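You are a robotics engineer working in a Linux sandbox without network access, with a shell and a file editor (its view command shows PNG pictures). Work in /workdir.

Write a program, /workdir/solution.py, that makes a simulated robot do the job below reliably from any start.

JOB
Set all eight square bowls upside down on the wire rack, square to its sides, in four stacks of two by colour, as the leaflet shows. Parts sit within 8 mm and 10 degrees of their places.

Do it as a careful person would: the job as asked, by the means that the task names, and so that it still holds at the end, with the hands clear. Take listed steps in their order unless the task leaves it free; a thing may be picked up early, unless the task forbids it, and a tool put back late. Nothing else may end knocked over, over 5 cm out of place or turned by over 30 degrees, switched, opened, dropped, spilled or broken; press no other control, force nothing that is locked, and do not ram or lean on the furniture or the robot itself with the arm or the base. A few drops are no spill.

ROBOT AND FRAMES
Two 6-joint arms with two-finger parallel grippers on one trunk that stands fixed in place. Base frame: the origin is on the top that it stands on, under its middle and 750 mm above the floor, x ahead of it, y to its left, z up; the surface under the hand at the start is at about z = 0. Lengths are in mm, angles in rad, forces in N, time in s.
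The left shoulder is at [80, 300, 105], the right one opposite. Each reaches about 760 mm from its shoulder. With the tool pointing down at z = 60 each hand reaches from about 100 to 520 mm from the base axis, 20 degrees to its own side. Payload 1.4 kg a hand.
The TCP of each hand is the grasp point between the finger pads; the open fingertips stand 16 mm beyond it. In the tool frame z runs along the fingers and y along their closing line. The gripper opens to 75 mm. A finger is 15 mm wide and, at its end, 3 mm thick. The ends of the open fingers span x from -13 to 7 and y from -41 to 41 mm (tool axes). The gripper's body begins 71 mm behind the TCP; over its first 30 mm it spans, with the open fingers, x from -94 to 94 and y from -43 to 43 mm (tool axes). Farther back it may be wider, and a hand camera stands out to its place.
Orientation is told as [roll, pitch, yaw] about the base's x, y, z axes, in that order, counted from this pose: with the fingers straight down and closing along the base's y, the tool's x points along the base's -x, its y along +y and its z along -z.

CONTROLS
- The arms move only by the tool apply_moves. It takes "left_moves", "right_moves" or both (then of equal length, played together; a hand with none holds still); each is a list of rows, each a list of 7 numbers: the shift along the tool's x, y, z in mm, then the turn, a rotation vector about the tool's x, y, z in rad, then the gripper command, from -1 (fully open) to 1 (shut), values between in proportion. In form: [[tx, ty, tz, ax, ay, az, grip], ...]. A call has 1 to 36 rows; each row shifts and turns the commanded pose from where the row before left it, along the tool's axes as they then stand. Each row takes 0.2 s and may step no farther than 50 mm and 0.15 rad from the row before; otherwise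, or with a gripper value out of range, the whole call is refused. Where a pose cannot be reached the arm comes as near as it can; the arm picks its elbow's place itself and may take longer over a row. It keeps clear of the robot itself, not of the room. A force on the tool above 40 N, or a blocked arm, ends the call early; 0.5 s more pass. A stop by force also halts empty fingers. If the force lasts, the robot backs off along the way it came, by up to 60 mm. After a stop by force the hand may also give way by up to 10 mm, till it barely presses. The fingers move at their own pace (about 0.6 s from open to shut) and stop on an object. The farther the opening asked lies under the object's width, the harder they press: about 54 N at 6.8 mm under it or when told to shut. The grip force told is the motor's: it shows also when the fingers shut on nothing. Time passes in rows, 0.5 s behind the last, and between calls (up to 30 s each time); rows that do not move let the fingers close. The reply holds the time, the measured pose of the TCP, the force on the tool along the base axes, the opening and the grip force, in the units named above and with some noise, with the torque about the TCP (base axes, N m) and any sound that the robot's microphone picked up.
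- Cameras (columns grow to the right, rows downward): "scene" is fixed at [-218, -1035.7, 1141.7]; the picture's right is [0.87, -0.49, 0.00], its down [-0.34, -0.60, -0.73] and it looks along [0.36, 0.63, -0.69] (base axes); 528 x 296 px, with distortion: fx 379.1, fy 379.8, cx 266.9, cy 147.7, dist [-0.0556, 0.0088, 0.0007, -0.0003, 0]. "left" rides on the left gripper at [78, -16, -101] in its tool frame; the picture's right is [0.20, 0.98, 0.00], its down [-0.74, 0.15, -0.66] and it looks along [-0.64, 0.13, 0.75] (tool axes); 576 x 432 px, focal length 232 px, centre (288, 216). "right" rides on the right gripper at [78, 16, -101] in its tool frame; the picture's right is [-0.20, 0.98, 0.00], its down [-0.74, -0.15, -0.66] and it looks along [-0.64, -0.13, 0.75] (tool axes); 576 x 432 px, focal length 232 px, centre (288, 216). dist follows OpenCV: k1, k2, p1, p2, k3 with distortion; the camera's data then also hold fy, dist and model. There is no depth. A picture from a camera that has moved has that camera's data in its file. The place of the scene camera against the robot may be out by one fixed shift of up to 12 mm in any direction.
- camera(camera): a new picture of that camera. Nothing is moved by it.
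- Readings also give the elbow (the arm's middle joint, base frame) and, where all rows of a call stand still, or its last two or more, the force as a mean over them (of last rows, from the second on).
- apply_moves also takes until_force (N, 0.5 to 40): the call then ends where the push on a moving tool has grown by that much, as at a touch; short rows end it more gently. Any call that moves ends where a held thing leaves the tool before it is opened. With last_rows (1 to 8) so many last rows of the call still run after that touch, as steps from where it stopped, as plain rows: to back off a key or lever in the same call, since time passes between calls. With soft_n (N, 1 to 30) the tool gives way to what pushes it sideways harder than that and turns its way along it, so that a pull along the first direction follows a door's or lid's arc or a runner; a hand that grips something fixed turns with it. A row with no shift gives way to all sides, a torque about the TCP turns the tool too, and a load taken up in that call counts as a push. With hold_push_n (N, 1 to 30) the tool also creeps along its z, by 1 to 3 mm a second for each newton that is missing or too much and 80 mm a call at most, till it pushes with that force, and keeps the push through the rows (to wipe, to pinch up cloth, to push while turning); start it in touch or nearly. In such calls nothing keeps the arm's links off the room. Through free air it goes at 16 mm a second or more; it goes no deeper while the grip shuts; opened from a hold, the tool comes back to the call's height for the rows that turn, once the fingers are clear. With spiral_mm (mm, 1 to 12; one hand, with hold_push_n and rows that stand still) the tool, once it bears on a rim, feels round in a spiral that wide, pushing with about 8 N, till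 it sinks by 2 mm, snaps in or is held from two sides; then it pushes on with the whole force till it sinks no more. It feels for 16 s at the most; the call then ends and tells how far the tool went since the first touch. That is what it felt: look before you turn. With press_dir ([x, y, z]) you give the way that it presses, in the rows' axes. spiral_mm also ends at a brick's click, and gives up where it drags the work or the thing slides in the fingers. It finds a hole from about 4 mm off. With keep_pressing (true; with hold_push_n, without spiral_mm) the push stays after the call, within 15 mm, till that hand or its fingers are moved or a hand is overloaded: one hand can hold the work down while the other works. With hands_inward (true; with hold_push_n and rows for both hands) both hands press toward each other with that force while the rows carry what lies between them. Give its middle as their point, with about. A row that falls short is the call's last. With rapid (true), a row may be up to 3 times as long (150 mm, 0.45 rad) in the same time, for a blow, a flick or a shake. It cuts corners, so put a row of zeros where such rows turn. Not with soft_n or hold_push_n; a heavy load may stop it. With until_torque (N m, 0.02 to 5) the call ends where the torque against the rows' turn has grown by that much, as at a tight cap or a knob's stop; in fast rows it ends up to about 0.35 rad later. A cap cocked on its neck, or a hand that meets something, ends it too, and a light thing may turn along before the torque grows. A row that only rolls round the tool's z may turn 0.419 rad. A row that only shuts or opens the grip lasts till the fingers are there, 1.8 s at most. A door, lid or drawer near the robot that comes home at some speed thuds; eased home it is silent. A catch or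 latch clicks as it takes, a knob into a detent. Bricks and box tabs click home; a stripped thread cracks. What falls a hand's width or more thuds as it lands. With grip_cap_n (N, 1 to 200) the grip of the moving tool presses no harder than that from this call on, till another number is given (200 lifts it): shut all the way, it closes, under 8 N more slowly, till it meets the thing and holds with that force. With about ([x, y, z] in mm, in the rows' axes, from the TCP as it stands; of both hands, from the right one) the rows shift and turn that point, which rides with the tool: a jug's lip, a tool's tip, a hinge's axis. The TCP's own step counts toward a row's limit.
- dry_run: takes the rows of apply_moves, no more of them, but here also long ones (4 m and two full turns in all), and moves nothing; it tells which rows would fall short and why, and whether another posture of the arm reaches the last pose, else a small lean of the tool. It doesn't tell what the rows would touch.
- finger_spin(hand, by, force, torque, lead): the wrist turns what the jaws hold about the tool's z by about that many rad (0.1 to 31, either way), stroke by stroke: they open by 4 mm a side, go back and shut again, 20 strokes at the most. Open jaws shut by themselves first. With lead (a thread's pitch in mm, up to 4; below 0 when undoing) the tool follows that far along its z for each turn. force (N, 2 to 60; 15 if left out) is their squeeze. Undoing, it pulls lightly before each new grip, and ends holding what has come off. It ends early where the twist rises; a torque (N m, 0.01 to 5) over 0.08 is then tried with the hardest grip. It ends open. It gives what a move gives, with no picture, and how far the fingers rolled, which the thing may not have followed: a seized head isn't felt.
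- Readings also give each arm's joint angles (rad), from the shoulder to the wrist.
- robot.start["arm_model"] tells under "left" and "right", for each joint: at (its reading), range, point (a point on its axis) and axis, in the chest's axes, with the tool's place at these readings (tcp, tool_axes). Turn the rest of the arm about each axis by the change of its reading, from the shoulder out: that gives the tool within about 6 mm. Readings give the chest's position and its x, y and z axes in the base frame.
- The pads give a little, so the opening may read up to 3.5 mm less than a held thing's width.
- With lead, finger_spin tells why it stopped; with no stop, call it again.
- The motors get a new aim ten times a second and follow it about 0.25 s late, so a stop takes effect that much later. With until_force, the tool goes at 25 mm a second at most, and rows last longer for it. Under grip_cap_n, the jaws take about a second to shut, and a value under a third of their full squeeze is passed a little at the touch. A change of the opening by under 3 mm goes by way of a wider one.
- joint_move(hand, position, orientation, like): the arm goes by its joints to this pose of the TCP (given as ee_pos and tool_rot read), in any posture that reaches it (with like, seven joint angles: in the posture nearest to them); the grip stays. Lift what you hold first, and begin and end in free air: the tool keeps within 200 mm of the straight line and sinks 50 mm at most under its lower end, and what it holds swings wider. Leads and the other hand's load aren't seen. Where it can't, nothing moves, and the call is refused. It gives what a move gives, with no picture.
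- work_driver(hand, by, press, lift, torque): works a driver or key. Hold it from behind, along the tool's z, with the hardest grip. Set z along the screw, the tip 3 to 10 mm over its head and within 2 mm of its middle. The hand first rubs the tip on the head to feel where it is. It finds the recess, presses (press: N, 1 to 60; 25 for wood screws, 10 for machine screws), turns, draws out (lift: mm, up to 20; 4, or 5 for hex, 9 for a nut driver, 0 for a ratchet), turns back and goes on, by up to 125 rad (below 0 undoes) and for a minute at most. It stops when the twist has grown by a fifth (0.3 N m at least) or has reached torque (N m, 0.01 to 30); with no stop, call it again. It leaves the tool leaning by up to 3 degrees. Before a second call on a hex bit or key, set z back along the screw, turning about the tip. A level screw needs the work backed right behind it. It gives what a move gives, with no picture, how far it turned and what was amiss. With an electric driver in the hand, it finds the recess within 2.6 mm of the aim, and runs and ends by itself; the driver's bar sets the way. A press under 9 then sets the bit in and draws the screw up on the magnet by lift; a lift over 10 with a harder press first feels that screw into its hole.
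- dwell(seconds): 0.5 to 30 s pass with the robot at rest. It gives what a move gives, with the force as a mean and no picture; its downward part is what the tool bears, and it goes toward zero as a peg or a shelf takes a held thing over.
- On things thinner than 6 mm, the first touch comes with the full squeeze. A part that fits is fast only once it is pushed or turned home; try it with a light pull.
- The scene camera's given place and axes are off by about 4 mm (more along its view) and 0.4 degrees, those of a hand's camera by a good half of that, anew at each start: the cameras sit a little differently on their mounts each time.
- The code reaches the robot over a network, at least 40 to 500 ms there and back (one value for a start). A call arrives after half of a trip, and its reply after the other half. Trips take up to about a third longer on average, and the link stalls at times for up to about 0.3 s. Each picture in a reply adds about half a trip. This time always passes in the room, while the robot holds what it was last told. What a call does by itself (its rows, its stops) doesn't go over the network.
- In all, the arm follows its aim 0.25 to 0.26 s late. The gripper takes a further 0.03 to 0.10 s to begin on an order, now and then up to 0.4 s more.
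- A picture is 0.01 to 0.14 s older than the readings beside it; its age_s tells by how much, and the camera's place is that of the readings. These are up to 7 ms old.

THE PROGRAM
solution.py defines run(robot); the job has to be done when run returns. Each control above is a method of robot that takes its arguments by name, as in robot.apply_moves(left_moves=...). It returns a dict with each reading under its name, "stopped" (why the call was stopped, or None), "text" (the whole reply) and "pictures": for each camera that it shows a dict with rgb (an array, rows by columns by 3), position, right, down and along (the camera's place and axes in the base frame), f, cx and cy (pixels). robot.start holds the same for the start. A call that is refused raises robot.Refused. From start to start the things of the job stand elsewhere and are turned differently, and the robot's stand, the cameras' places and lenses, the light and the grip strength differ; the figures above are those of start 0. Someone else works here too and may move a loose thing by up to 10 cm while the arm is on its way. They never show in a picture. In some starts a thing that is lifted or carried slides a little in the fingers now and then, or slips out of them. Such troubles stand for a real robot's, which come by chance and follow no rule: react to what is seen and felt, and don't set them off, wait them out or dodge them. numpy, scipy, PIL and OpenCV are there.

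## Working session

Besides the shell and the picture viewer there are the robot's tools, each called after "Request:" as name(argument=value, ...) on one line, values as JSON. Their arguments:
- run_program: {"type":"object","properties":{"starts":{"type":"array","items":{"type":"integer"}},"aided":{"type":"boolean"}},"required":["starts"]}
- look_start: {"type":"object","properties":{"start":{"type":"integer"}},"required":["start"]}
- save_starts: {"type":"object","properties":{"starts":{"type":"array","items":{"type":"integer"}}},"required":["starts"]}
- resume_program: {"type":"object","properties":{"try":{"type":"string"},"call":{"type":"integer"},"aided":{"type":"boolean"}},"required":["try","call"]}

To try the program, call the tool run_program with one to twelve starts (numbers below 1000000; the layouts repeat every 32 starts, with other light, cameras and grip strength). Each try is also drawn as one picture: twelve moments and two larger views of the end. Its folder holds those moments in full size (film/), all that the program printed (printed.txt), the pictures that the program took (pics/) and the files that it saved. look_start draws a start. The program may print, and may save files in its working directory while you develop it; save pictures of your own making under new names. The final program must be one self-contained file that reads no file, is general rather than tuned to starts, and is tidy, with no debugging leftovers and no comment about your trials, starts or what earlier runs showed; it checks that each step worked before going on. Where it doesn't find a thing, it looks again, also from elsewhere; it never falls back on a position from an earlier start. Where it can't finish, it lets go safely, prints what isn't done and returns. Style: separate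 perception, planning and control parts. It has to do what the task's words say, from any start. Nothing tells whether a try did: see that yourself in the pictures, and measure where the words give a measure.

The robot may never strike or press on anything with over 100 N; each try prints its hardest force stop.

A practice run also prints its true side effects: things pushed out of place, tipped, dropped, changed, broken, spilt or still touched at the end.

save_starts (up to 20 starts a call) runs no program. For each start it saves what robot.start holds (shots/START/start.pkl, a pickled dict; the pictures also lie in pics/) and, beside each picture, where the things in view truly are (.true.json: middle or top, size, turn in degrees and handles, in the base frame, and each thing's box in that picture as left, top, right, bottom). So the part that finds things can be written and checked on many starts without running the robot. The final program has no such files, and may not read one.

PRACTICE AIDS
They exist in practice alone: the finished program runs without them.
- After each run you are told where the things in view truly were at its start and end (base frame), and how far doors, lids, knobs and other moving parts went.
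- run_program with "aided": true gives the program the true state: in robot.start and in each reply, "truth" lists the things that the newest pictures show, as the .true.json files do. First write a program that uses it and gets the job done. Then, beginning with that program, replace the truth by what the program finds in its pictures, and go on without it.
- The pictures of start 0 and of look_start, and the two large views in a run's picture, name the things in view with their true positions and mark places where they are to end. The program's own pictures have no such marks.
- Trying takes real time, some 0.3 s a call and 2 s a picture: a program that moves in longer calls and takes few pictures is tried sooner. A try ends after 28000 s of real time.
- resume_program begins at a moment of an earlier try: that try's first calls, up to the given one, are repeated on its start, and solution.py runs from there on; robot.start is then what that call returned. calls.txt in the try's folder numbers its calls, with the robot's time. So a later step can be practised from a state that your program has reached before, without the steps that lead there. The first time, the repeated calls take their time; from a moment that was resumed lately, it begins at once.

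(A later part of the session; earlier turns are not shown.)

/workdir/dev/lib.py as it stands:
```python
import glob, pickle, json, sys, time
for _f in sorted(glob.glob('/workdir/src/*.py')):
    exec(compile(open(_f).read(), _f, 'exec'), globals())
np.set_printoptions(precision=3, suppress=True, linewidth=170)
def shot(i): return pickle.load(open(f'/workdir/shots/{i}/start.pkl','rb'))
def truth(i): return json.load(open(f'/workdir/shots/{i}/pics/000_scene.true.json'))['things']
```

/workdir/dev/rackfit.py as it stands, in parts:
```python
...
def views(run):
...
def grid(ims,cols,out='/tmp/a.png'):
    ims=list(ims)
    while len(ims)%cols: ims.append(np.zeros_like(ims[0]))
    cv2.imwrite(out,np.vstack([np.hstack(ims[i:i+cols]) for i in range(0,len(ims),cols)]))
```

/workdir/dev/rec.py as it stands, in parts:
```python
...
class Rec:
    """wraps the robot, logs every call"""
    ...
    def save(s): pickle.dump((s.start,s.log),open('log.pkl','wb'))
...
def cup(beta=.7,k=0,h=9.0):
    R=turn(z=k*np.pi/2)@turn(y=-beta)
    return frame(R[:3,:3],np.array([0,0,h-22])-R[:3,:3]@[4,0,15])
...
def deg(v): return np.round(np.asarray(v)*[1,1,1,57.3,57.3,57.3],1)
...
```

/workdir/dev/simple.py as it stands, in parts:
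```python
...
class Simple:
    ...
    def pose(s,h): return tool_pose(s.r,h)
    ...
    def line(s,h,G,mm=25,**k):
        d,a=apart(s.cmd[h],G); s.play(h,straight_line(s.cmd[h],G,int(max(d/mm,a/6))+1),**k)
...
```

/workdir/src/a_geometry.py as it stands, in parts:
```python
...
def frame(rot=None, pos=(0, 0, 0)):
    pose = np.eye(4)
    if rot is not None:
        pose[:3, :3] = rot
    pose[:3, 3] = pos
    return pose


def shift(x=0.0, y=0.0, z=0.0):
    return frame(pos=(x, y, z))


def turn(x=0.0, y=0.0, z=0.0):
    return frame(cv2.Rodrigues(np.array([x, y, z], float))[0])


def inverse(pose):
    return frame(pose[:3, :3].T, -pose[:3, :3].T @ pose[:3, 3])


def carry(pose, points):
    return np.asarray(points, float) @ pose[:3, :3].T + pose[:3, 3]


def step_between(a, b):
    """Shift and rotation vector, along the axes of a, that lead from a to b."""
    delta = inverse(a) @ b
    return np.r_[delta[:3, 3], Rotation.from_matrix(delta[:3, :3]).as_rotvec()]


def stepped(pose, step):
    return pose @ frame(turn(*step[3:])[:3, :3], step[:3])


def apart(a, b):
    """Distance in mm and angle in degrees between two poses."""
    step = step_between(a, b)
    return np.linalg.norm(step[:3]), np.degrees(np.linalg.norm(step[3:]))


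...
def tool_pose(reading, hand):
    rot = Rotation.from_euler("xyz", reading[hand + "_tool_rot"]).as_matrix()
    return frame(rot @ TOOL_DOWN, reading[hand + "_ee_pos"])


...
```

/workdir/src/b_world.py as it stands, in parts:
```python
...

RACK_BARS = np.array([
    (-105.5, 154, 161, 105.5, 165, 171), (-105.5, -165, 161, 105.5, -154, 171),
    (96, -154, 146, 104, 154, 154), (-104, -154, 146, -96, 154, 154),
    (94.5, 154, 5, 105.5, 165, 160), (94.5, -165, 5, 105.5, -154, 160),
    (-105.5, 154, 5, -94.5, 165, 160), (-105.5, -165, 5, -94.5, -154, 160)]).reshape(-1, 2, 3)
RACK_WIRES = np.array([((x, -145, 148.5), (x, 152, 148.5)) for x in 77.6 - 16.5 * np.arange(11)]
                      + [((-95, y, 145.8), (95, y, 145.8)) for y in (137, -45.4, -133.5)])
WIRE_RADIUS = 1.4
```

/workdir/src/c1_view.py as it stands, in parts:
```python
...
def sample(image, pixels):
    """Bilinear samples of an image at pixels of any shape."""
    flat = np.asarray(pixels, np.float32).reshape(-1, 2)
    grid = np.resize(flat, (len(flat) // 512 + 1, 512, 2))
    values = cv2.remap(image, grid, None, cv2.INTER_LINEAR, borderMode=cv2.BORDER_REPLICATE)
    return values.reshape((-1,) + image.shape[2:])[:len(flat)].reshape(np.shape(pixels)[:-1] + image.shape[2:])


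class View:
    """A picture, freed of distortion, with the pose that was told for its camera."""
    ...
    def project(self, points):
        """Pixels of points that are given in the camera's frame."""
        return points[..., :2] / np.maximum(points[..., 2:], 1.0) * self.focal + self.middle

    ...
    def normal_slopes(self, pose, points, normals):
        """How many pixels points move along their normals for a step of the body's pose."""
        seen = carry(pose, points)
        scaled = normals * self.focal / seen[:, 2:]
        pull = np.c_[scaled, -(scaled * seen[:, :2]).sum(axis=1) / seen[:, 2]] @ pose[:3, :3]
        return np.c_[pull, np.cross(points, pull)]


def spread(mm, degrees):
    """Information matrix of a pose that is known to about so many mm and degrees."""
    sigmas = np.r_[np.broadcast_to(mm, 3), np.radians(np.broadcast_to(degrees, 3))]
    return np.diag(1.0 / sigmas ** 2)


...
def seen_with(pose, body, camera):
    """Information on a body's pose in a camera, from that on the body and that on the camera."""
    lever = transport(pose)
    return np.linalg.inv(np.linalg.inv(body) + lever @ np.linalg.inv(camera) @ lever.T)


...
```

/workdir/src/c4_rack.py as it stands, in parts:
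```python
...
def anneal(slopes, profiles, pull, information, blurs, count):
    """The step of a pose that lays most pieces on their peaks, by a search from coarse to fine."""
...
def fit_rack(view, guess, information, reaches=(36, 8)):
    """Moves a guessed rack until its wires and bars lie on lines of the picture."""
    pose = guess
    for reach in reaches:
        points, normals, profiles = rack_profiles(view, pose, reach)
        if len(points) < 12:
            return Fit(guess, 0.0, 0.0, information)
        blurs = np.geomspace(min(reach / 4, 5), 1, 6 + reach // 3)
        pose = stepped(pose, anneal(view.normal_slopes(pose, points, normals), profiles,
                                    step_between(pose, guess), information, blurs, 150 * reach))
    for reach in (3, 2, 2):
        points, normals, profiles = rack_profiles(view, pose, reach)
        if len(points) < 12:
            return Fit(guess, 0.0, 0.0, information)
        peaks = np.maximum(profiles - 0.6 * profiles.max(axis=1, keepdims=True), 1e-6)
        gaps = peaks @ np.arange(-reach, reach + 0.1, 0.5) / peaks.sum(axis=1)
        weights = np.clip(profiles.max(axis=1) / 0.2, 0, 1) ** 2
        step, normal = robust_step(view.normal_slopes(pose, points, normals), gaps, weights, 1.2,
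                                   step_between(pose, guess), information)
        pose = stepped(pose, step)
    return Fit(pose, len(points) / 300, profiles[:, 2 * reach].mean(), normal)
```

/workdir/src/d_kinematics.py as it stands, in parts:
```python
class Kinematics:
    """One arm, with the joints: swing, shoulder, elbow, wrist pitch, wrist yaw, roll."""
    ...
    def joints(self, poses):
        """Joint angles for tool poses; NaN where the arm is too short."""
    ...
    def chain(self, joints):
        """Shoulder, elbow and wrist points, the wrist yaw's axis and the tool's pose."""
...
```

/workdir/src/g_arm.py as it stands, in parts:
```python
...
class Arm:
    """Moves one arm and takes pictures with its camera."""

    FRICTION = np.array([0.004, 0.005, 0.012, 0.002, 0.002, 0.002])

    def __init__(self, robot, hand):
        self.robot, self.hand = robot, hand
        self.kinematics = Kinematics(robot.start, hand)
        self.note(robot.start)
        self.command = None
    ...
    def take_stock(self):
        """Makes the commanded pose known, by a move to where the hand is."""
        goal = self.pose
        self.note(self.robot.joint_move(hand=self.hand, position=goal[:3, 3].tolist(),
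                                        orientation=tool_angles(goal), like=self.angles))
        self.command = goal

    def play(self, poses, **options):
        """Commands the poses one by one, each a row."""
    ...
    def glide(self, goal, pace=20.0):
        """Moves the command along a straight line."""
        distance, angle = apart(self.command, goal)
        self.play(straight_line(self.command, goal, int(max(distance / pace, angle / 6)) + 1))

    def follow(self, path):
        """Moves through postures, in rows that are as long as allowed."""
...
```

View /tmp/a.png

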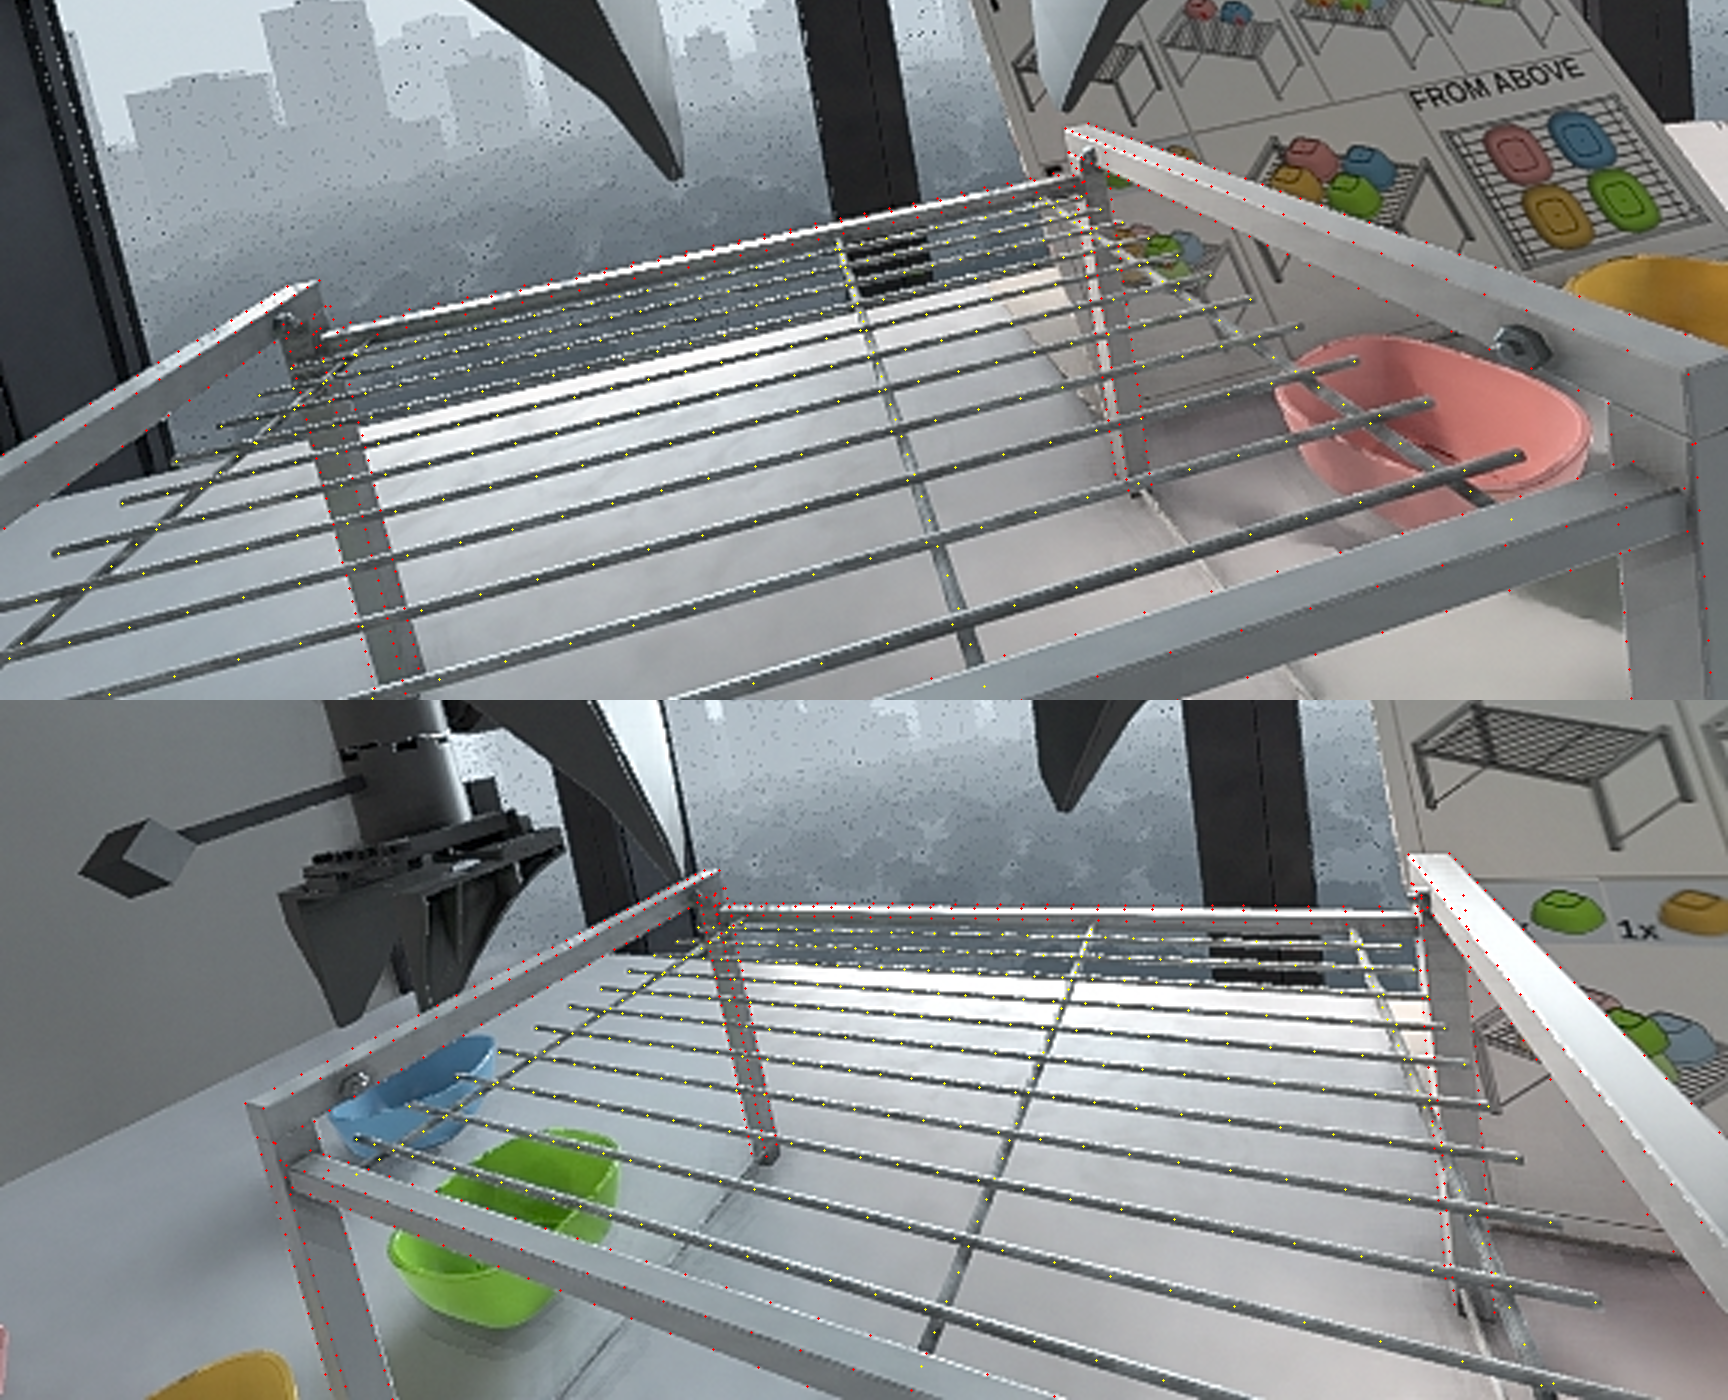

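```bash
cd /workdir && python3 - <<'EOF'
s=open('/workdir/src/b_world.py').read()
s=s[:s.index("RACK_BARS")]+'''RACK_BARS = np.array([
    (-105.5, 153.8, 160.2, 105.5, 165, 171), (-105.5, -165, 160.2, 105.5, -153.8, 171),
    (96.2, -154, 145.2, 103.8, 154, 152.6), (-104, -154, 144.9, -96.6, 154, 152.1),
    (94.8, 153, 5, 105.5, 164, 160), (94.5, -165.3, 5, 105.5, -154.2, 160),
    (-105.5, 153, 5, -95, 164.3, 160), (-105.5, -165.3, 5, -94.8, -154.2, 160)]).reshape(-1, 2, 3)
RACK_WIRES = np.array([((x, -145, 148), (x, 152, 148)) for x in 78.8 - 16.57 * np.arange(11)]
                      + [((-95, y, 145.3), (95, y, 145.3)) for y in (137, -44.7, -133.9)])
WIRE_RADIUS = 1.4
'''
open('/workdir/src/b_world.py','w').write(s)
EOF
cat > /tmp/t.py <<'EOF'
import sys; sys.path.insert(0,'/workdir/dev')
from rackfit import *
from scipy.optimize import least_squares
V=views('013_start0'); X=pickle.load(open('/tmp/poses2.pkl','rb'))
X=[fit_rack(v,x,spread(5,2),()).pose for v,x in zip(V,X)]
for h in HANDS:
    I=[i for i,v in enumerate(V) if v.hand==h and i!=15]; K=V[I[0]].arm.kinematics
    q=np.array([K.joints(V[i].tool) for i in I]); T=[shift(383,-38)@inverse(X[i])@inverse(V[i].arm.mount) for i in I]; way=np.array([V[i].way for i in I])
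    pts,hinge,poses=K.chain(q)
    def arm(p,ref): return ((p-ref)[:,0]*np.cos(q[:,0])+(p-ref)[:,1]*np.sin(q[:,0]))/300
    com=carry(np.eye(4),poses[:,:3,3]+poses[:,:3,:3]@[-44,0,-100])
    tau=np.stack([0*q[:,0],arm(com,pts[0])+arm(pts[2],pts[0])+arm(pts[1],pts[0]),arm(com,pts[1])+arm(pts[2],pts[1]),arm(com,pts[2]),0*q[:,0],0*q[:,0]],1)
    for name,use in (('offsets',[1,0,0,0,0]),('tool only',[0,1,0,0,0]),('offs+tool',[1,1,0,0,0]),('offs+base',[1,0,1,0,0]),('offs+grav',[1,0,0,1,0]),('offs+tool+base',[1,1,1,0,0]),('all-way',[1,1,1,1,0]),('all',[1,1,1,1,1])):
        def res(x,raw=False):
            x=x.reshape(5,6)*np.array(use)[:,None]; P=K.pose(q+x[0]+x[3]*tau+x[4]*way)
            r=np.array([step_between(stepped(stepped(np.eye(4),x[2]*[300,300,300,1,1,1])@p,x[1]*[100,100,100,1,1,1]),t) for p,t in zip(P,T)])
            return r if raw else np.r_[(r*[1,1,1,200,200,200]).ravel(),x.ravel()*20]
        r=least_squares(res,np.zeros(30)); print(h,name,deg(np.sqrt((res(r.x,True)**2).mean(0))),[np.degrees(a).round(1).tolist() for a,u in zip(r.x.reshape(5,6),use) if u])
EOF
python3 /tmp/t.py
```

```text
left offsets [1.7 1.9 2.1 0.5 0.3 0.3] [[0.4, -0.0, -0.2, 0.9, -0.9, -2.8]]
left tool only [1.6 1.3 2.3 0.5 0.3 0.2] [[1.5, -1.2, -1.8, -0.3, 0.7, -3.1]]
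left offs+tool [0.9 1.1 1.  0.3 0.3 0.2] [[0.5, -0.2, 0.8, -0.2, -0.8, -1.7], [1.2, -1.5, -2.2, -0.4, 0.2, -1.0]]
left offs+base [0.9 1.5 1.1 0.3 0.3 0.3] [[0.1, 0.9, 0.4, -0.3, -1.2, -3.3], [0.0, 1.0, 0.3, 0.5, -0.7, 0.3]]
left offs+grav [1.6 1.8 2.2 0.4 0.3 0.2] [[0.3, -0.4, -0.5, 0.2, -0.8, -2.9], [0.0, 0.2, 0.2, 2.8, 0.0, 0.0]]
left offs+tool+base [0.8 0.9 0.9 0.3 0.2 0.2] [[0.4, -0.1, 1.1, -0.6, -1.0, -1.8], [0.7, -1.2, -2.3, -0.2, 0.3, -1.2], [0.3, 0.4, -0.2, 0.5, -0.3, 0.2]]
left all-way [0.8 0.9 0.9 0.3 0.2 0.2] [[0.4, -0.1, 1.5, -0.8, -1.0, -1.8], [0.7, -1.2, -2.1, -0.2, 0.2, -1.3], [0.3, 0.4, -0.0, 0.5, -0.3, 0.2], [0.0, 0.0, -0.2, 0.8, 0.0, 0.0]]
left all [0.8 0.9 0.9 0.3 0.2 0.2] [[0.4, -0.1, 1.5, -0.8, -1.0, -1.8], [0.7, -1.2, -2.1, -0.2, 0.2, -1.3], [0.3, 0.4, -0.0, 0.5, -0.3, 0.2], [-0.0, 0.0, -0.2, 0.8, 0.0, 0.0], [0.0, 0.0, 0.0, 0.0, 0.0, 0.0]]
right offsets [3.4 2.6 3.1 0.5 0.5 0.2] [[2.7, -1.6, 0.5, -1.3, -3.2, 0.6]]
right tool only [4.8 4.6 2.6 1.6 1.8 1. ] [[-1.4, 2.5, -4.3, 0.9, -1.7, -1.2]]
right offs+tool [2.9 2.4 2.2 0.4 0.5 0.2] [[2.4, -1.2, 1.5, -2.9, -2.8, 0.3], [-0.1, 0.4, -4.1, 0.4, 0.1, 0.1]]
right offs+base [0.7 0.9 0.6 0.2 0.3 0.1] [[1.6, 0.6, -0.5, -2.7, -2.1, -0.0], [-1.9, -0.7, -0.2, -0.5, -0.4, -0.5]]
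right offs+grav [3.1 2.9 2.2 0.4 0.6 0.2] [[2.8, -2.3, 1.0, -1.0, -3.3, 0.7], [0.0, 0.5, -0.2, -1.5, 0.0, 0.0]]
right offs+tool+base [0.7 0.9 0.6 0.2 0.2 0.1] [[1.6, 0.5, -0.7, -2.6, -2.1, -0.0], [-0.1, -0.2, -0.1, 0.1, 0.3, 0.1], [-1.9, -0.9, -0.6, -0.6, -0.4, -0.4]]
right all-way [0.7 0.9 0.6 0.2 0.2 0.1] [[1.7, 0.6, -1.0, -2.5, -2.1, -0.0], [-0.0, -0.2, -0.1, 0.1, 0.3, 0.1], [-1.9, -0.9, -0.7, -0.6, -0.4, -0.4], [0.0, -0.0, 0.1, -0.2, 0.0, 0.0]]
right all [0.7 0.9 0.6 0.2 0.2 0.1] [[1.7, 0.6, -1.0, -2.5, -2.1, -0.0], [-0.0, -0.2, -0.1, 0.1, 0.3, 0.1], [-1.9, -0.9, -0.7, -0.6, -0.4, -0.4], [-0.0, -0.0, 0.1, -0.2, 0.0, 0.0], [0.0, 0.0, 0.0, 0.0, 0.0, 0.0]]
```

```bash
cd /workdir
cat > /tmp/t.py <<'EOF'
import sys; sys.path.insert(0,'/workdir/dev')
from rackfit import *
V=views('013_start0'); X=pickle.load(open('/tmp/poses2.pkl','rb')); rng=np.random.default_rng(0)
for k in (0,4,6,7,8,10,11,13,14,20,21,23,27,28,30):
    v=V[k]; ref=fit_rack(v,X[k],spread(5,2),()); row=[]; bad=[]
    for d in (15,30,45,60):
        ok=0
        for j in range(5):
            a=rng.uniform(0,6.28); g=inverse(v.pose)@shift(383+d*np.cos(a),-38+d*np.sin(a))@turn(z=rng.uniform(-.12,.12))
            f=fit_rack(v,g,seen_with(g,spread((25,25,1),(.2,.2,6)),spread(8,2.2)))
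            e=apart(f.pose,ref.pose); good=e[0]<4 and e[1]<1.5; ok+=good
            if not good: bad.append((round(f.matched,3),round(e[0])))
        row.append(ok)
    c=inverse(ref.pose)[:3,3]-[0,0,150]
    print(k,v.hand,'elev',round(np.degrees(np.arcsin(c[2]/np.linalg.norm(c)))),'dist',round(np.linalg.norm(c)),round(ref.matched,3),row,sorted(bad)[::-1][:4])
EOF
python3 /tmp/t.py | sed 's/np.float32//g'
```

```text
0 left elev 36 dist 233 0.223 [np.int64(4), np.int64(5), np.int64(0), np.int64(0)] [((0.204), 65), ((0.203), 64), ((0.198), 33), ((0.197), 16)]
4 left elev 42 dist 325 0.119 [np.int64(5), np.int64(5), np.int64(5), np.int64(0)] [((0.089), 16), ((0.081), 36), ((0.075), 33), ((0.066), 67)]
6 left elev 45 dist 331 0.123 [np.int64(5), np.int64(5), np.int64(3), np.int64(2)] [((0.089), 16), ((0.088), 16), ((0.081), 25), ((0.066), 49)]
7 left elev 58 dist 282 0.176 [np.int64(5), np.int64(5), np.int64(1), np.int64(0)] [((0.142), 24), ((0.126), 18), ((0.124), 35), ((0.124), 35)]
8 left elev 42 dist 297 0.211 [np.int64(5), np.int64(5), np.int64(3), np.int64(0)] [((0.163), 38), ((0.151), 36), ((0.15), 36), ((0.145), 50)]
10 left elev 40 dist 322 0.167 [np.int64(5), np.int64(5), np.int64(2), np.int64(0)] [((0.136), 33), ((0.133), 15), ((0.131), 15), ((0.129), 64)]
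11 left elev 33 dist 254 0.219 [np.int64(4), np.int64(2), np.int64(2), np.int64(1)] [((0.186), 50), ((0.185), 50), ((0.18), 34), ((0.18), 34)]
13 left elev 31 dist 239 0.195 [np.int64(3), np.int64(1), np.int64(1), np.int64(1)] [((0.149), 51), ((0.149), 51), ((0.14), 34), ((0.137), 39)]
14 left elev 29 dist 318 0.174 [np.int64(4), np.int64(4), np.int64(1), np.int64(0)] [((0.149), 17), ((0.148), 17), ((0.144), 50), ((0.126), 13)]
20 right elev 50 dist 324 0.228 [np.int64(5), np.int64(4), np.int64(1), np.int64(1)] [((0.18), 31), ((0.176), 19), ((0.175), 19), ((0.175), 19)]
21 right elev 35 dist 316 0.212 [np.int64(5), np.int64(3), np.int64(2), np.int64(2)] [((0.162), 16), ((0.161), 17), ((0.143), 31), ((0.14), 25)]
23 right elev 30 dist 292 0.233 [np.int64(5), np.int64(3), np.int64(2), np.int64(0)] [((0.172), 16), ((0.159), 19), ((0.158), 19), ((0.158), 19)]
27 right elev 31 dist 286 0.245 [np.int64(5), np.int64(1), np.int64(0), np.int64(0)] [((0.249), 32), ((0.247), 32), ((0.232), 17), ((0.214), 51)]
28 right elev 27 dist 272 0.224 [np.int64(5), np.int64(3), np.int64(0), np.int64(0)] [((0.178), 66), ((0.17), 11), ((0.169), 12), ((0.162), 50)]
30 right elev 36 dist 315 0.229 [np.int64(5), np.int64(5), np.int64(3), np.int64(0)] [((0.157), 45), ((0.156), 45), ((0.151), 18), ((0.149), 18)]
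```

```bash
cd /workdir && python3 - <<'EOF'
s=open('/workdir/src/c4_rack.py').read()
s=s.replace('''    return Fit(pose, len(points) / 300, profiles[:, 2 * reach].mean(), normal)''','''    wires = np.abs(points[:, 2] - RACK_WIRES[0, 0, 2]) < 0.01
    peaks = profiles[:, 2 * reach - 1:2 * reach + 2].mean(axis=1)
    scores = [peaks[group].sum() / (group.sum() + 15) for group in (wires, ~wires)]
    return Fit(pose, len(points) / 300, 0.25 * scores[0] + 0.75 * scores[1], normal)''')
s=s.replace('''        pose = stepped(pose, anneal(view.normal_slopes(pose, points, normals), profiles,''','''        profiles[np.abs(points[:, 2] - RACK_WIRES[0, 0, 2]) < 0.01] *= 0.5
        pose = stepped(pose, anneal(view.normal_slopes(pose, points, normals), profiles,''')
open('/workdir/src/c4_rack.py','w').write(s)
EOF
sed -i 's/ok+=good/ok+=int(good)/' /tmp/t.py; python3 /tmp/t.py | sed 's/np.float..//g'
```

```text
0 left elev 36 dist 233 0.173 [5, 5, 0, 0] [((0.136), 65), ((0.134), 65), ((0.116), 34), ((0.109), 42)]
4 left elev 42 dist 325 0.096 [5, 5, 5, 1] [((0.062), 16), ((0.053), 66), ((0.053), 33), ((0.052), 66)]
6 left elev 45 dist 331 0.1 [5, 5, 3, 2] [((0.062), 16), ((0.062), 16), ((0.06), 25), ((0.047), 50)]
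7 left elev 58 dist 282 0.143 [5, 5, 1, 0] [((0.101), 33), ((0.083), 18), ((0.082), 35), ((0.082), 35)]
8 left elev 42 dist 297 0.151 [5, 5, 3, 0] [((0.105), 38), ((0.084), 51), ((0.083), 50), ((0.08), 36)]
10 left elev 40 dist 322 0.124 [5, 4, 1, 0] [((0.098), 14), ((0.097), 15), ((0.097), 14), ((0.097), 14)]
11 left elev 33 dist 254 0.176 [4, 2, 2, 0] [((0.122), 34), ((0.122), 34), ((0.122), 34), ((0.118), 50)]
13 left elev 31 dist 239 0.155 [5, 1, 1, 1] [((0.103), 51), ((0.103), 51), ((0.09), 48), ((0.084), 10)]
14 left elev 29 dist 318 0.141 [3, 4, 1, 0] [((0.105), 50), ((0.102), 17), ((0.102), 17), ((0.09), 13)]
20 right elev 50 dist 324 0.172 [5, 5, 2, 1] [((0.115), 19), ((0.113), 35), ((0.113), 35), ((0.112), 35)]
21 right elev 35 dist 316 0.153 [5, 3, 3, 2] [((0.098), 16), ((0.098), 16), ((0.079), 48), ((0.079), 25)]
23 right elev 30 dist 292 0.177 [5, 4, 1, 0] [((0.108), 19), ((0.108), 16), ((0.107), 19), ((0.107), 18)]
27 right elev 31 dist 286 0.174 [5, 2, 0, 0] [((0.157), 32), ((0.154), 32), ((0.136), 50), ((0.135), 64)]
28 right elev 27 dist 272 0.181 [5, 3, 0, 0] [((0.141), 11), ((0.139), 12), ((0.11), 83), ((0.103), 15)]
30 right elev 36 dist 315 0.165 [5, 5, 3, 0] [((0.098), 45), ((0.098), 45), ((0.079), 50), ((0.079), 50)]
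```

```bash
cd /workdir && cat > /tmp/t.py <<'EOF'
import sys; sys.path.insert(0,'/workdir/dev')
from rackfit import *
for run in ('012_start0','013_start0'):
  start,log=pickle.load(open(f'/workdir/runs/{run}/log.pkl','rb'))
  for h in ['right']+(['left'] if run[2]=='3' else []):
    K=Kinematics(start,h); q0=None
    for i,(name,k,r) in enumerate(log):
        if name=='joint_move' and k['hand']==h: cmd=frame(Rotation.from_euler('xyz',k['orientation']).as_matrix()@TOOL_DOWN,k['position'])
        elif name=='apply_moves' and h+'_moves' in k:
            for row in k[h+'_moves']: cmd=stepped(cmd,np.array(row[:6]))
        else: continue
        q=K.joints(tool_pose(r,h)); c=K.joints(cmd)
        if q0 is not None and (run[2]=='3' and i%2 or run[2]=='2' and i<45): print(h[0],i,'dcmd',((c-c0)*1000).round().astype(int),'moved',((q-q0)*1000).round().astype(int),'lead',((c-q)*1000).round().astype(int))
        q0,c0=q,c
EOF
python3 /tmp/t.py
```

```text
r 11 dcmd [ 417 -882  727 -495  722 1489] moved [ 418 -875  717 -504  711 1478] lead [-2 -6 10  9 11 11]
r 16 dcmd [150   7  18 -71 -51 175] moved [143  -2  15 -41 -30 172] lead [  5   3  14 -21 -10  14]
r 17 dcmd [  5  13  14 -21 -10  14] moved [  7   4  21 -28  -8  26] lead [  4  12   7 -14 -12   3]
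r 18 dcmd [ -1  -1 -31  11  -2 -15] moved [ 2  1 -5 -2 -7 -3] lead [  2  10 -20  -1  -8 -10]
r 19 dcmd [-11 -12  -2  13   9  -8] moved [-2 -1 -6  5 -1 -5] lead [ -7  -2 -16   7   2 -13]
r 20 dcmd [-1 -1 28  4 10 -3] moved [ -2   3  -2   9   3 -13] lead [-7 -6 13  1 10 -3]
r 22 dcmd [  78  -42   95 -163  -46  122] moved [  65  -40   95 -149  -26  115] lead [  6  -8  13 -12 -11   3]
r 23 dcmd [  6  -8  13 -12 -11   3] moved [  9 -15  19 -16 -16   3] lead [ 3 -2  7 -9 -6  3]
r 24 dcmd [-11  16 -30   7   9   0] moved [-7  9 -7  1  1  1] lead [ -1   5 -16  -3   2   2]
r 25 dcmd [ 12 -13   1   2   4  -1] moved [ 3 -2 -4  0  4 -2] lead [  9  -6 -11   0   2   3]
r 26 dcmd [ 1 -1 29  2  0  1] moved [ 3 -4  9 -2 -4  3] lead [ 7 -4  8  3  6  2]
r 28 dcmd [ 21  34 -31   8 -12  10] moved [24 26 -6  4 -2  7] lead [  5   5 -17   7  -4   5]
r 29 dcmd [  5   5 -17   7  -4   5] moved [  4   6 -22   8   0   0] lead [  7   3 -12   6  -8   9]
r 30 dcmd [ 2 -1 29 -1 -4  5] moved [ 2 -1 11 -2 -2  7] lead [  7   3   5   6 -11   7]
r 31 dcmd [  0   0 -30   0  -3  -6] moved [  0   3 -16  11  -1  -1] lead [  7   0  -9  -5 -12   1]
r 32 dcmd [  0 -13  34 -15  -1  -2] moved [ 0 -2  9 -5  1 -1] lead [  7 -11  16 -14 -14   1]
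r 34 dcmd [-17  21 -19  17  26 -20] moved [ -6   0   6  -3   2 -10] lead [-5 10 -8  6 10 -9]
r 35 dcmd [ 17  11 -30  -5   1   8] moved [  5  11 -20   9   2  -5] lead [  7  10 -19  -8  10   4]
r 36 dcmd [  4   0  38 -18  -1  13] moved [  4   3   9 -12   2   6] lead [  7   7  10 -13   8  11]
r 37 dcmd [  0 -13   5  -1  -6   3] moved [ 1 -1  2 -2  2  5] lead [  7  -6  12 -13  -1  10]
r 38 dcmd [ 0 -2  2  0 -8 -6] moved [ 3  0  1 -1 -4  0] lead [  4  -8  14 -12  -5   4]
r 40 dcmd [0 0 0 0 0 0] moved [-2  0  1  0  0  0] lead [  5  -8  13 -12  -5   4]
r 43 dcmd [0 0 0 0 0 0] moved [ 1 -1  1  0 -1  1] lead [  5  -7  12 -11  -5   3]
r 44 dcmd [-79  42 -59 110  64 -84] moved [-69  28 -36  92  48 -72] lead [ -5   7 -10   7  12  -9]
l 11 dcmd [ -21   19  157  104  -51 -176] moved [ -26   21  161  101  -51 -183] lead [ -4   4  14  -4  -7 -18]
l 13 dcmd [-124 -209 -128  334  234    9] moved [-123 -196 -100  323  219   -3] lead [ -5 -10 -14   6   8  -6]
l 15 dcmd [ 134  301  -73 -265 -212  261] moved [ 125  269  -63 -257 -191  247] lead [  4  23 -25  -2 -12   9]
l 17 dcmd [-288 -141 -127  126  459  184] moved [-279 -105 -139  117  435  191] lead [ -4 -14 -13   6  11   2]
l 19 dcmd [-314 -480  411 -380  563   11] moved [-311 -488  396 -369  563    7] lead [-7 -5  2 -5 12  5]
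l 21 dcmd [ 123  -25   74 -238 -179  276] moved [ 116  -23   70 -239 -163  273] lead [ 0 -7  5 -4 -4  8]
l 23 dcmd [ 174  141 -114  344 -373   22] moved [ 168  125  -98  326 -365   22] lead [  6   9 -11  15 -12   8]
l 25 dcmd [-562  187 -201 -162  776  215] moved [-550  189 -211 -127  746  216] lead [ -6   8  -2 -21  18   8]
l 27 dcmd [ -68 -454  351  -49  132  177] moved [ -67 -435  342  -65  134  181] lead [ -8 -11   7  -5  17   4]
l 29 dcmd [ -53  748 -782  455  103  437] moved [ -59  716 -748  430  110  437] lead [ -2  21 -27  21  10   5]
l 31 dcmd [ 713 -256  264   50 -831  161] moved [ 705 -233  238   57 -810  151] lead [  5  -2  -1  15 -12  15]
l 33 dcmd [-949 -636  775 -764  957  127] moved [-940 -628  764 -743  936  131] lead [ -5 -10  10  -6   9  11]
l 35 dcmd [1212 1140 -976  997 -433  -92] moved [1207 1114 -961  975 -418  -88] lead [ 1 17 -5 15 -5  7]
```

```bash
cd /workdir && cat > solution.py <<'EOF'
import sys; sys.path.insert(0,'/workdir/dev')
from rec import *
def run(robot):
    R=Rec(robot); a=Arm(R,'right'); a.take_stock(); K=a.kinematics
    a.glide(shift(z=40)@a.command)
    q=K.joints(shift(335,-200,290)@turn(x=np.pi)@cup(1.0,2,12)); a.follow(np.linspace(K.joints(a.command),q,10))
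    out=[]
    seq=[4*i for i in range(1,11)]+[40-4*i for i in range(1,21)]+[-40+4*i for i in range(1,21)]+[40,40,40,0,0,0,30,30,-10,-10,25,20,-15,-20,15]
    for d in seq:
        a.play([K.pose(q+d/1000)]); out.append(np.r_[d,(a.joints-q)*1000])
    np.save('h.npy',out)
EOF
```

```text
(no output)
```

Request:
run_program(starts=[0,1])

```text
start 0: the program ran to its end; ended at 54 s after 68 calls; force stops 0; side effects: none; picture: runs/014_start0/film.png
truly, at the start (base frame, mm): square bowl middle [244.0, 202.0, 22.0], turned -108.0 degrees; square bowl middle [445.0, -471.0, 22.0], turned 103.0 degrees; square bowl middle [205.0, 362.0, 22.0], turned -33.0 degrees; square bowl middle [437.0, -304.0, 22.0], turned -163.0 degrees; square bowl middle [383.0, 194.0, 22.0], turned -87.0 degrees; square bowl middle [298.0, -298.0, 22.0], turned -50.0 degrees; square bowl middle [447.0, 382.0, 22.0], turned -51.0 degrees; square bowl middle [305.0, -456.0, 22.0], turned -166.0 degrees; bowl leaflet middle [618.0, -416.0, 133.0], turned -90.0 degrees; wire rack middle [383.0, -38.0, 86.0], turned -90.0 degrees
truly, at the end (base frame, mm): square bowl middle [244.0, 202.0, 22.0], turned -108.0 degrees; square bowl middle [445.0, -471.0, 22.0], turned 103.0 degrees; square bowl middle [205.0, 362.0, 22.0], turned -33.0 degrees; square bowl middle [437.0, -304.0, 22.0], turned -163.0 degrees; square bowl middle [383.0, 194.0, 22.0], turned -87.0 degrees; square bowl middle [298.0, -298.0, 22.0], turned -50.0 degrees; square bowl middle [447.0, 382.0, 22.0], turned -51.0 degrees; square bowl middle [305.0, -456.0, 22.0], turned -166.0 degrees; wire rack middle [383.0, -38.0, 86.0], turned -90.0 degrees; bowl leaflet middle [618.0, -416.0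, 133.0], turned -90.0 degrees
!! 2 apply_moves None ['right hand out of reach, approached as far as the arm can: row 2 (row 2: joint 4 at its end (1 is at the shoulder); short by 7.0 mm and 0.0 rad)']

start 1: the program ran to its end; ended at 68 s after 68 calls; force stops 0; side effects: none; picture: runs/014_start1/film.png
truly, at the start (base frame, mm): square bowl middle [300.0, 286.0, 22.0], turned -91.0 degrees; square bowl middle [422.0, -405.0, 22.0], turned -124.0 degrees; square bowl middle [251.0, 435.0, 22.0], turned -176.0 degrees; square bowl middle [436.0, -238.0, 22.0], turned -84.0 degrees; square bowl middle [458.0, 320.0, 22.0], turned 138.0 degrees; square bowl middle [245.0, -230.0, 22.0], turned -72.0 degrees; square bowl middle [434.0, 460.0, 22.0], turned 0.0 degrees; square bowl middle [254.0, -420.0, 22.0], turned -35.0 degrees; bowl leaflet middle [616.0, -350.0, 133.0], turned -90.0 degrees; wire rack middle [383.0, 12.0, 86.0], turned -90.0 degrees
truly, at the end (base frame, mm): square bowl middle [300.0, 286.0, 22.0], turned -91.0 degrees; square bowl middle [422.0, -405.0, 22.0], turned -124.0 degrees; square bowl middle [251.0, 435.0, 22.0], turned -176.0 degrees; square bowl middle [436.0, -238.0, 22.0], turned -84.0 degrees; square bowl middle [458.0, 320.0, 22.0], turned 138.0 degrees; square bowl middle [245.0, -230.0, 22.0], turned -72.0 degrees; square bowl middle [434.0, 460.0, 22.0], turned 0.0 degrees; square bowl middle [254.0, -420.0, 22.0], turned -35.0 degrees; wire rack middle [383.0, 12.0, 86.0], turned -90.0 degrees; bowl leaflet middle [616.0, -350.0, 133.0], turned -90.0 degrees
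!! 2 apply_moves None ['right hand out of reach, approached as far as the arm can: row 3 (row 3: joint 4 at its end (1 is at the shoulder); short by 15.0 mm and 0.0 rad)']
```

```bash
cd /workdir && cat > /tmp/t.py <<'EOF'
import numpy as np, cv2
rows=[]
for r in ('014_start0','014_start1'):
    H=np.load(f'/workdir/runs/{r}/h.npy'); ims=[]
    for j in range(6):
        im=np.full((300,300,3),255,'u1'); cv2.line(im,(0,300),(300,0),(200,200,200)); 
        P=np.c_[150+H[:,0]*3,150-(H[:,1+j]-H[10:50,1+j].mean())*3].round().astype(int)
        cv2.polylines(im,[P[:50]],False,(255,0,0)); 
        for p in P[:50]: cv2.circle(im,tuple(p),2,(255,0,0),-1)
        for p in P[50:]: cv2.circle(im,tuple(p),3,(0,0,255),-1)
        ims.append(im)
    rows.append(np.hstack(ims)); print((H[48:,:1]-H[48:,1:]).round().T, H[48:,0])
cv2.imwrite('/tmp/a.png',np.vstack(rows))
EOF
python3 /tmp/t.py
```

```text
[[   2.    4.    4.    4.    4.   -7.   -7.   -8.   -2.   -1.   -5.   -5.
     4.   -1.   -2.   -3.    1.]
 [  46.   43.   43.   44.   44.   40.   40.   42.   52.   53.   43.   43.
    52.   46.   36.   36.   50.]
 [-118. -114. -114. -114. -114. -134. -134. -136. -109. -112. -140. -141.
  -112. -116. -134. -131. -113.]
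 [  91.   89.   89.   89.   89.   63.   63.   66.   85.   85.   69.   69.
    90.   83.   65.   66.   94.]
 [  15.    9.    9.    9.    9.   -7.   -7.   -6.   15.   14.   -8.   -8.
    18.   11.  -14.   -3.   12.]
 [   4.    7.    7.    7.    7.   -6.   -6.   -6.   -0.    1.   -8.   -8.
     7.    1.   -4.   -5.    7.]] [ 36.  40.  40.  40.  40.   0.   0.   0.  30.  30. -10. -10.  25.  20.
 -15. -20.  15.]
[[   5.   -3.   -3.   -3.   -3.  -16.  -17.  -17.   -8.  -11.  -15.  -13.
    -2.   -6.   -5.   -3.    8.]
 [  44.   38.   38.   38.   38.   40.   40.   40.   45.   45.   34.   37.
    46.   41.   40.   38.   43.]
 [ -89.  -88.  -88.  -88.  -88. -117. -118. -117.  -88.  -90. -115. -116.
   -85.  -93. -118. -116.  -80.]
 [  73.   69.   69.   69.   69.   49.   50.   50.   67.   68.   52.   55.
    70.   65.   58.   54.   71.]
 [   5.   12.   12.   12.   12.    7.   10.   10.   21.   22.    2.    2.
    16.    9.   -7.   -6.    7.]
 [  13.    4.    4.    4.    4.  -12.  -13.  -13.    0.   -0.  -11.  -10.
     7.    2.   -5.   -4.   15.]] [ 36.  40.  40.  40.  40.   0.   0.   0.  30.  30. -10. -10.  25.  20.
 -15. -20.  15.]
```

View /tmp/a.png

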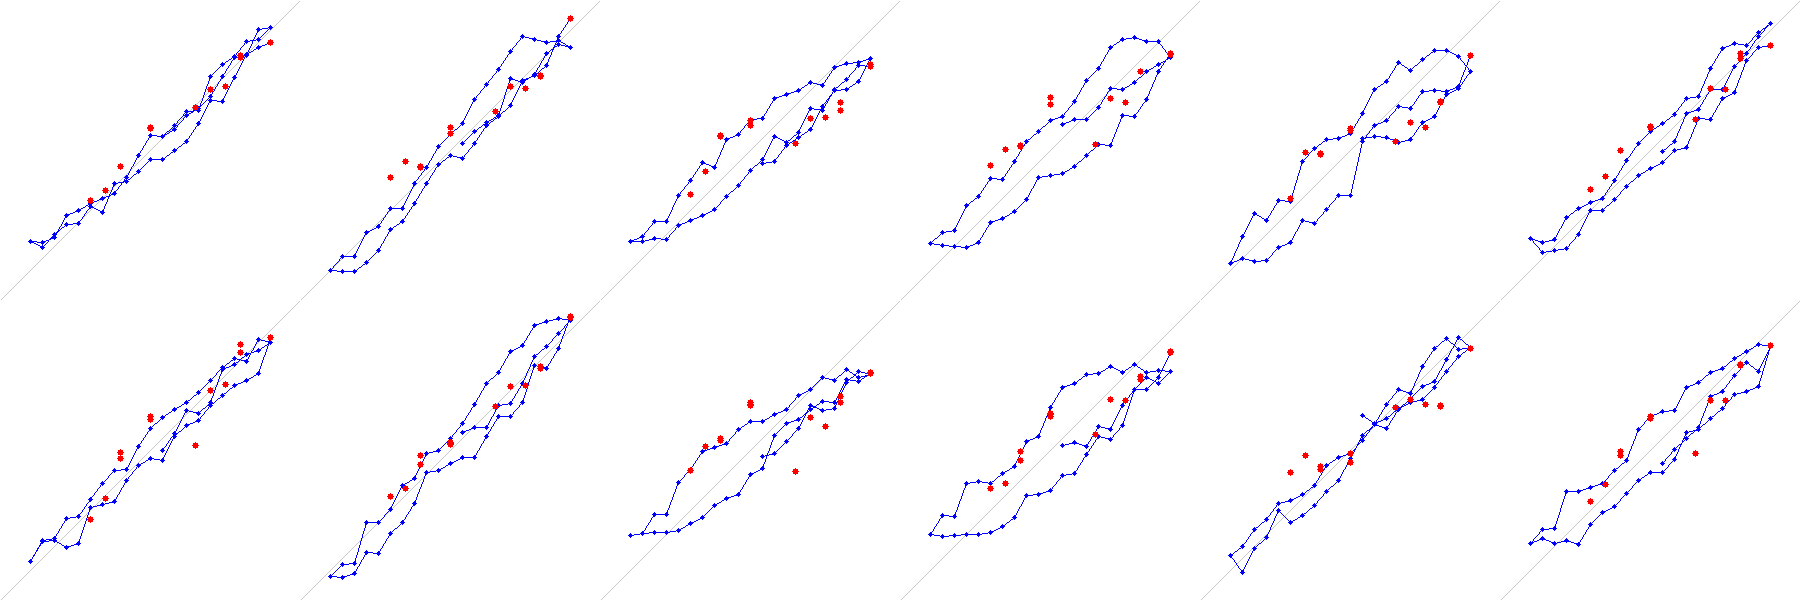

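```bash
cd /workdir
cat > /tmp/t.py <<'EOF'
import sys; sys.path.insert(0,'/workdir/dev')
from rackfit import *
ims=[]
for i in (1,2,4,5,7,11,13,17,20,23,26,29):
    s=shot(i); v=View(s['pictures']['scene']); im=cv2.resize(v.rgb[...,::-1].astype('u1'),None,fx=1.2,fy=1.2)
    a=np.linspace(0,6.28,40)
    for z,r in ((0,55),(100,40),(200,40),(300,40),(400,40),(500,40)):
        for p in v.project(carry(inverse(v.pose),np.c_[55+r*np.cos(a),r*np.sin(a),z+0*a])): cv2.circle(im,tuple(np.round(p*1.2).astype(int)),0,(0,0,255),-1)
    for x in (0,600,700):
        for p in v.project(carry(inverse(v.pose),np.linspace([x,-700,0],[x,700,0],100))): cv2.circle(im,tuple(np.round(p*1.2).astype(int)),0,(0,255,0),-1)
    cv2.putText(im,str(i),(4,14),0,.5,(0,255,255)); ims.append(im)
grid(ims,3)
for i in range(32):
    T=truth(i); b=np.array([t['centre'] for t in T[:8]]); lf=[t for t in T if 'leaf' in t['name']][0]; rk=[t for t in T if 'rack' in t['name']][0]
    print(i,'leaf front',lf['centre'][0]-96,'y',lf['centre'][1],'right bowls far',b[b[:,1]<0,0].max()+50,'rack far',rk['centre'][0]+106,end=' | ' if i%2==0 else '\n')
EOF
python3 /tmp/t.py
```

```text
0 leaf front 522.0 y -416.0 right bowls far 495.0 rack far 489.0 | 1 leaf front 520.0 y -350.0 right bowls far 486.0 rack far 489.0
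2 leaf front 521.0 y -431.0 right bowls far 487.0 rack far 489.0 | 3 leaf front 520.0 y -468.0 right bowls far 477.0 rack far 489.0
4 leaf front 512.0 y -346.0 right bowls far 477.0 rack far 489.0 | 5 leaf front 522.0 y -416.0 right bowls far 450.0 rack far 489.0
6 leaf front 522.0 y -416.0 right bowls far 483.0 rack far 489.0 | 7 leaf front 522.0 y -402.0 right bowls far 482.0 rack far 489.0
8 leaf front 512.0 y -379.0 right bowls far 492.0 rack far 489.0 | 9 leaf front 517.0 y -428.0 right bowls far 445.0 rack far 489.0
10 leaf front 517.0 y -342.0 right bowls far 475.0 rack far 489.0 | 11 leaf front 515.0 y -441.0 right bowls far 482.0 rack far 489.0
12 leaf front 515.0 y -434.0 right bowls far 471.0 rack far 489.0 | 13 leaf front 518.0 y -400.0 right bowls far 430.0 rack far 489.0
14 leaf front 519.0 y -405.0 right bowls far 448.0 rack far 489.0 | 15 leaf front 522.0 y -366.0 right bowls far 480.0 rack far 489.0
16 leaf front 511.0 y -312.0 right bowls far 481.0 rack far 489.0 | 17 leaf front 509.0 y -433.0 right bowls far 481.0 rack far 489.0
18 leaf front 522.0 y -416.0 right bowls far 493.0 rack far 489.0 | 19 leaf front 508.0 y -401.0 right bowls far 480.0 rack far 489.0
20 leaf front 522.0 y -416.0 right bowls far 504.0 rack far 489.0 | 21 leaf front 519.0 y -400.0 right bowls far 479.0 rack far 489.0
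22 leaf front 522.0 y -416.0 right bowls far 481.0 rack far 489.0 | 23 leaf front 514.0 y -420.0 right bowls far 482.0 rack far 489.0
24 leaf front 515.0 y -381.0 right bowls far 480.0 rack far 489.0 | 25 leaf front 519.0 y -371.0 right bowls far 471.0 rack far 489.0
26 leaf front 522.0 y -423.0 right bowls far 492.0 rack far 489.0 | 27 leaf front 522.0 y -357.0 right bowls far 497.0 rack far 489.0
28 leaf front 507.0 y -459.0 right bowls far 482.0 rack far 489.0 | 29 leaf front 470.0 y -363.0 right bowls far 435.0 rack far 439.0
30 leaf front 519.0 y -404.0 right bowls far 491.0 rack far 489.0 | 31 leaf front 522.0 y -416.0 right bowls far 483.0 rack far 489.0
```

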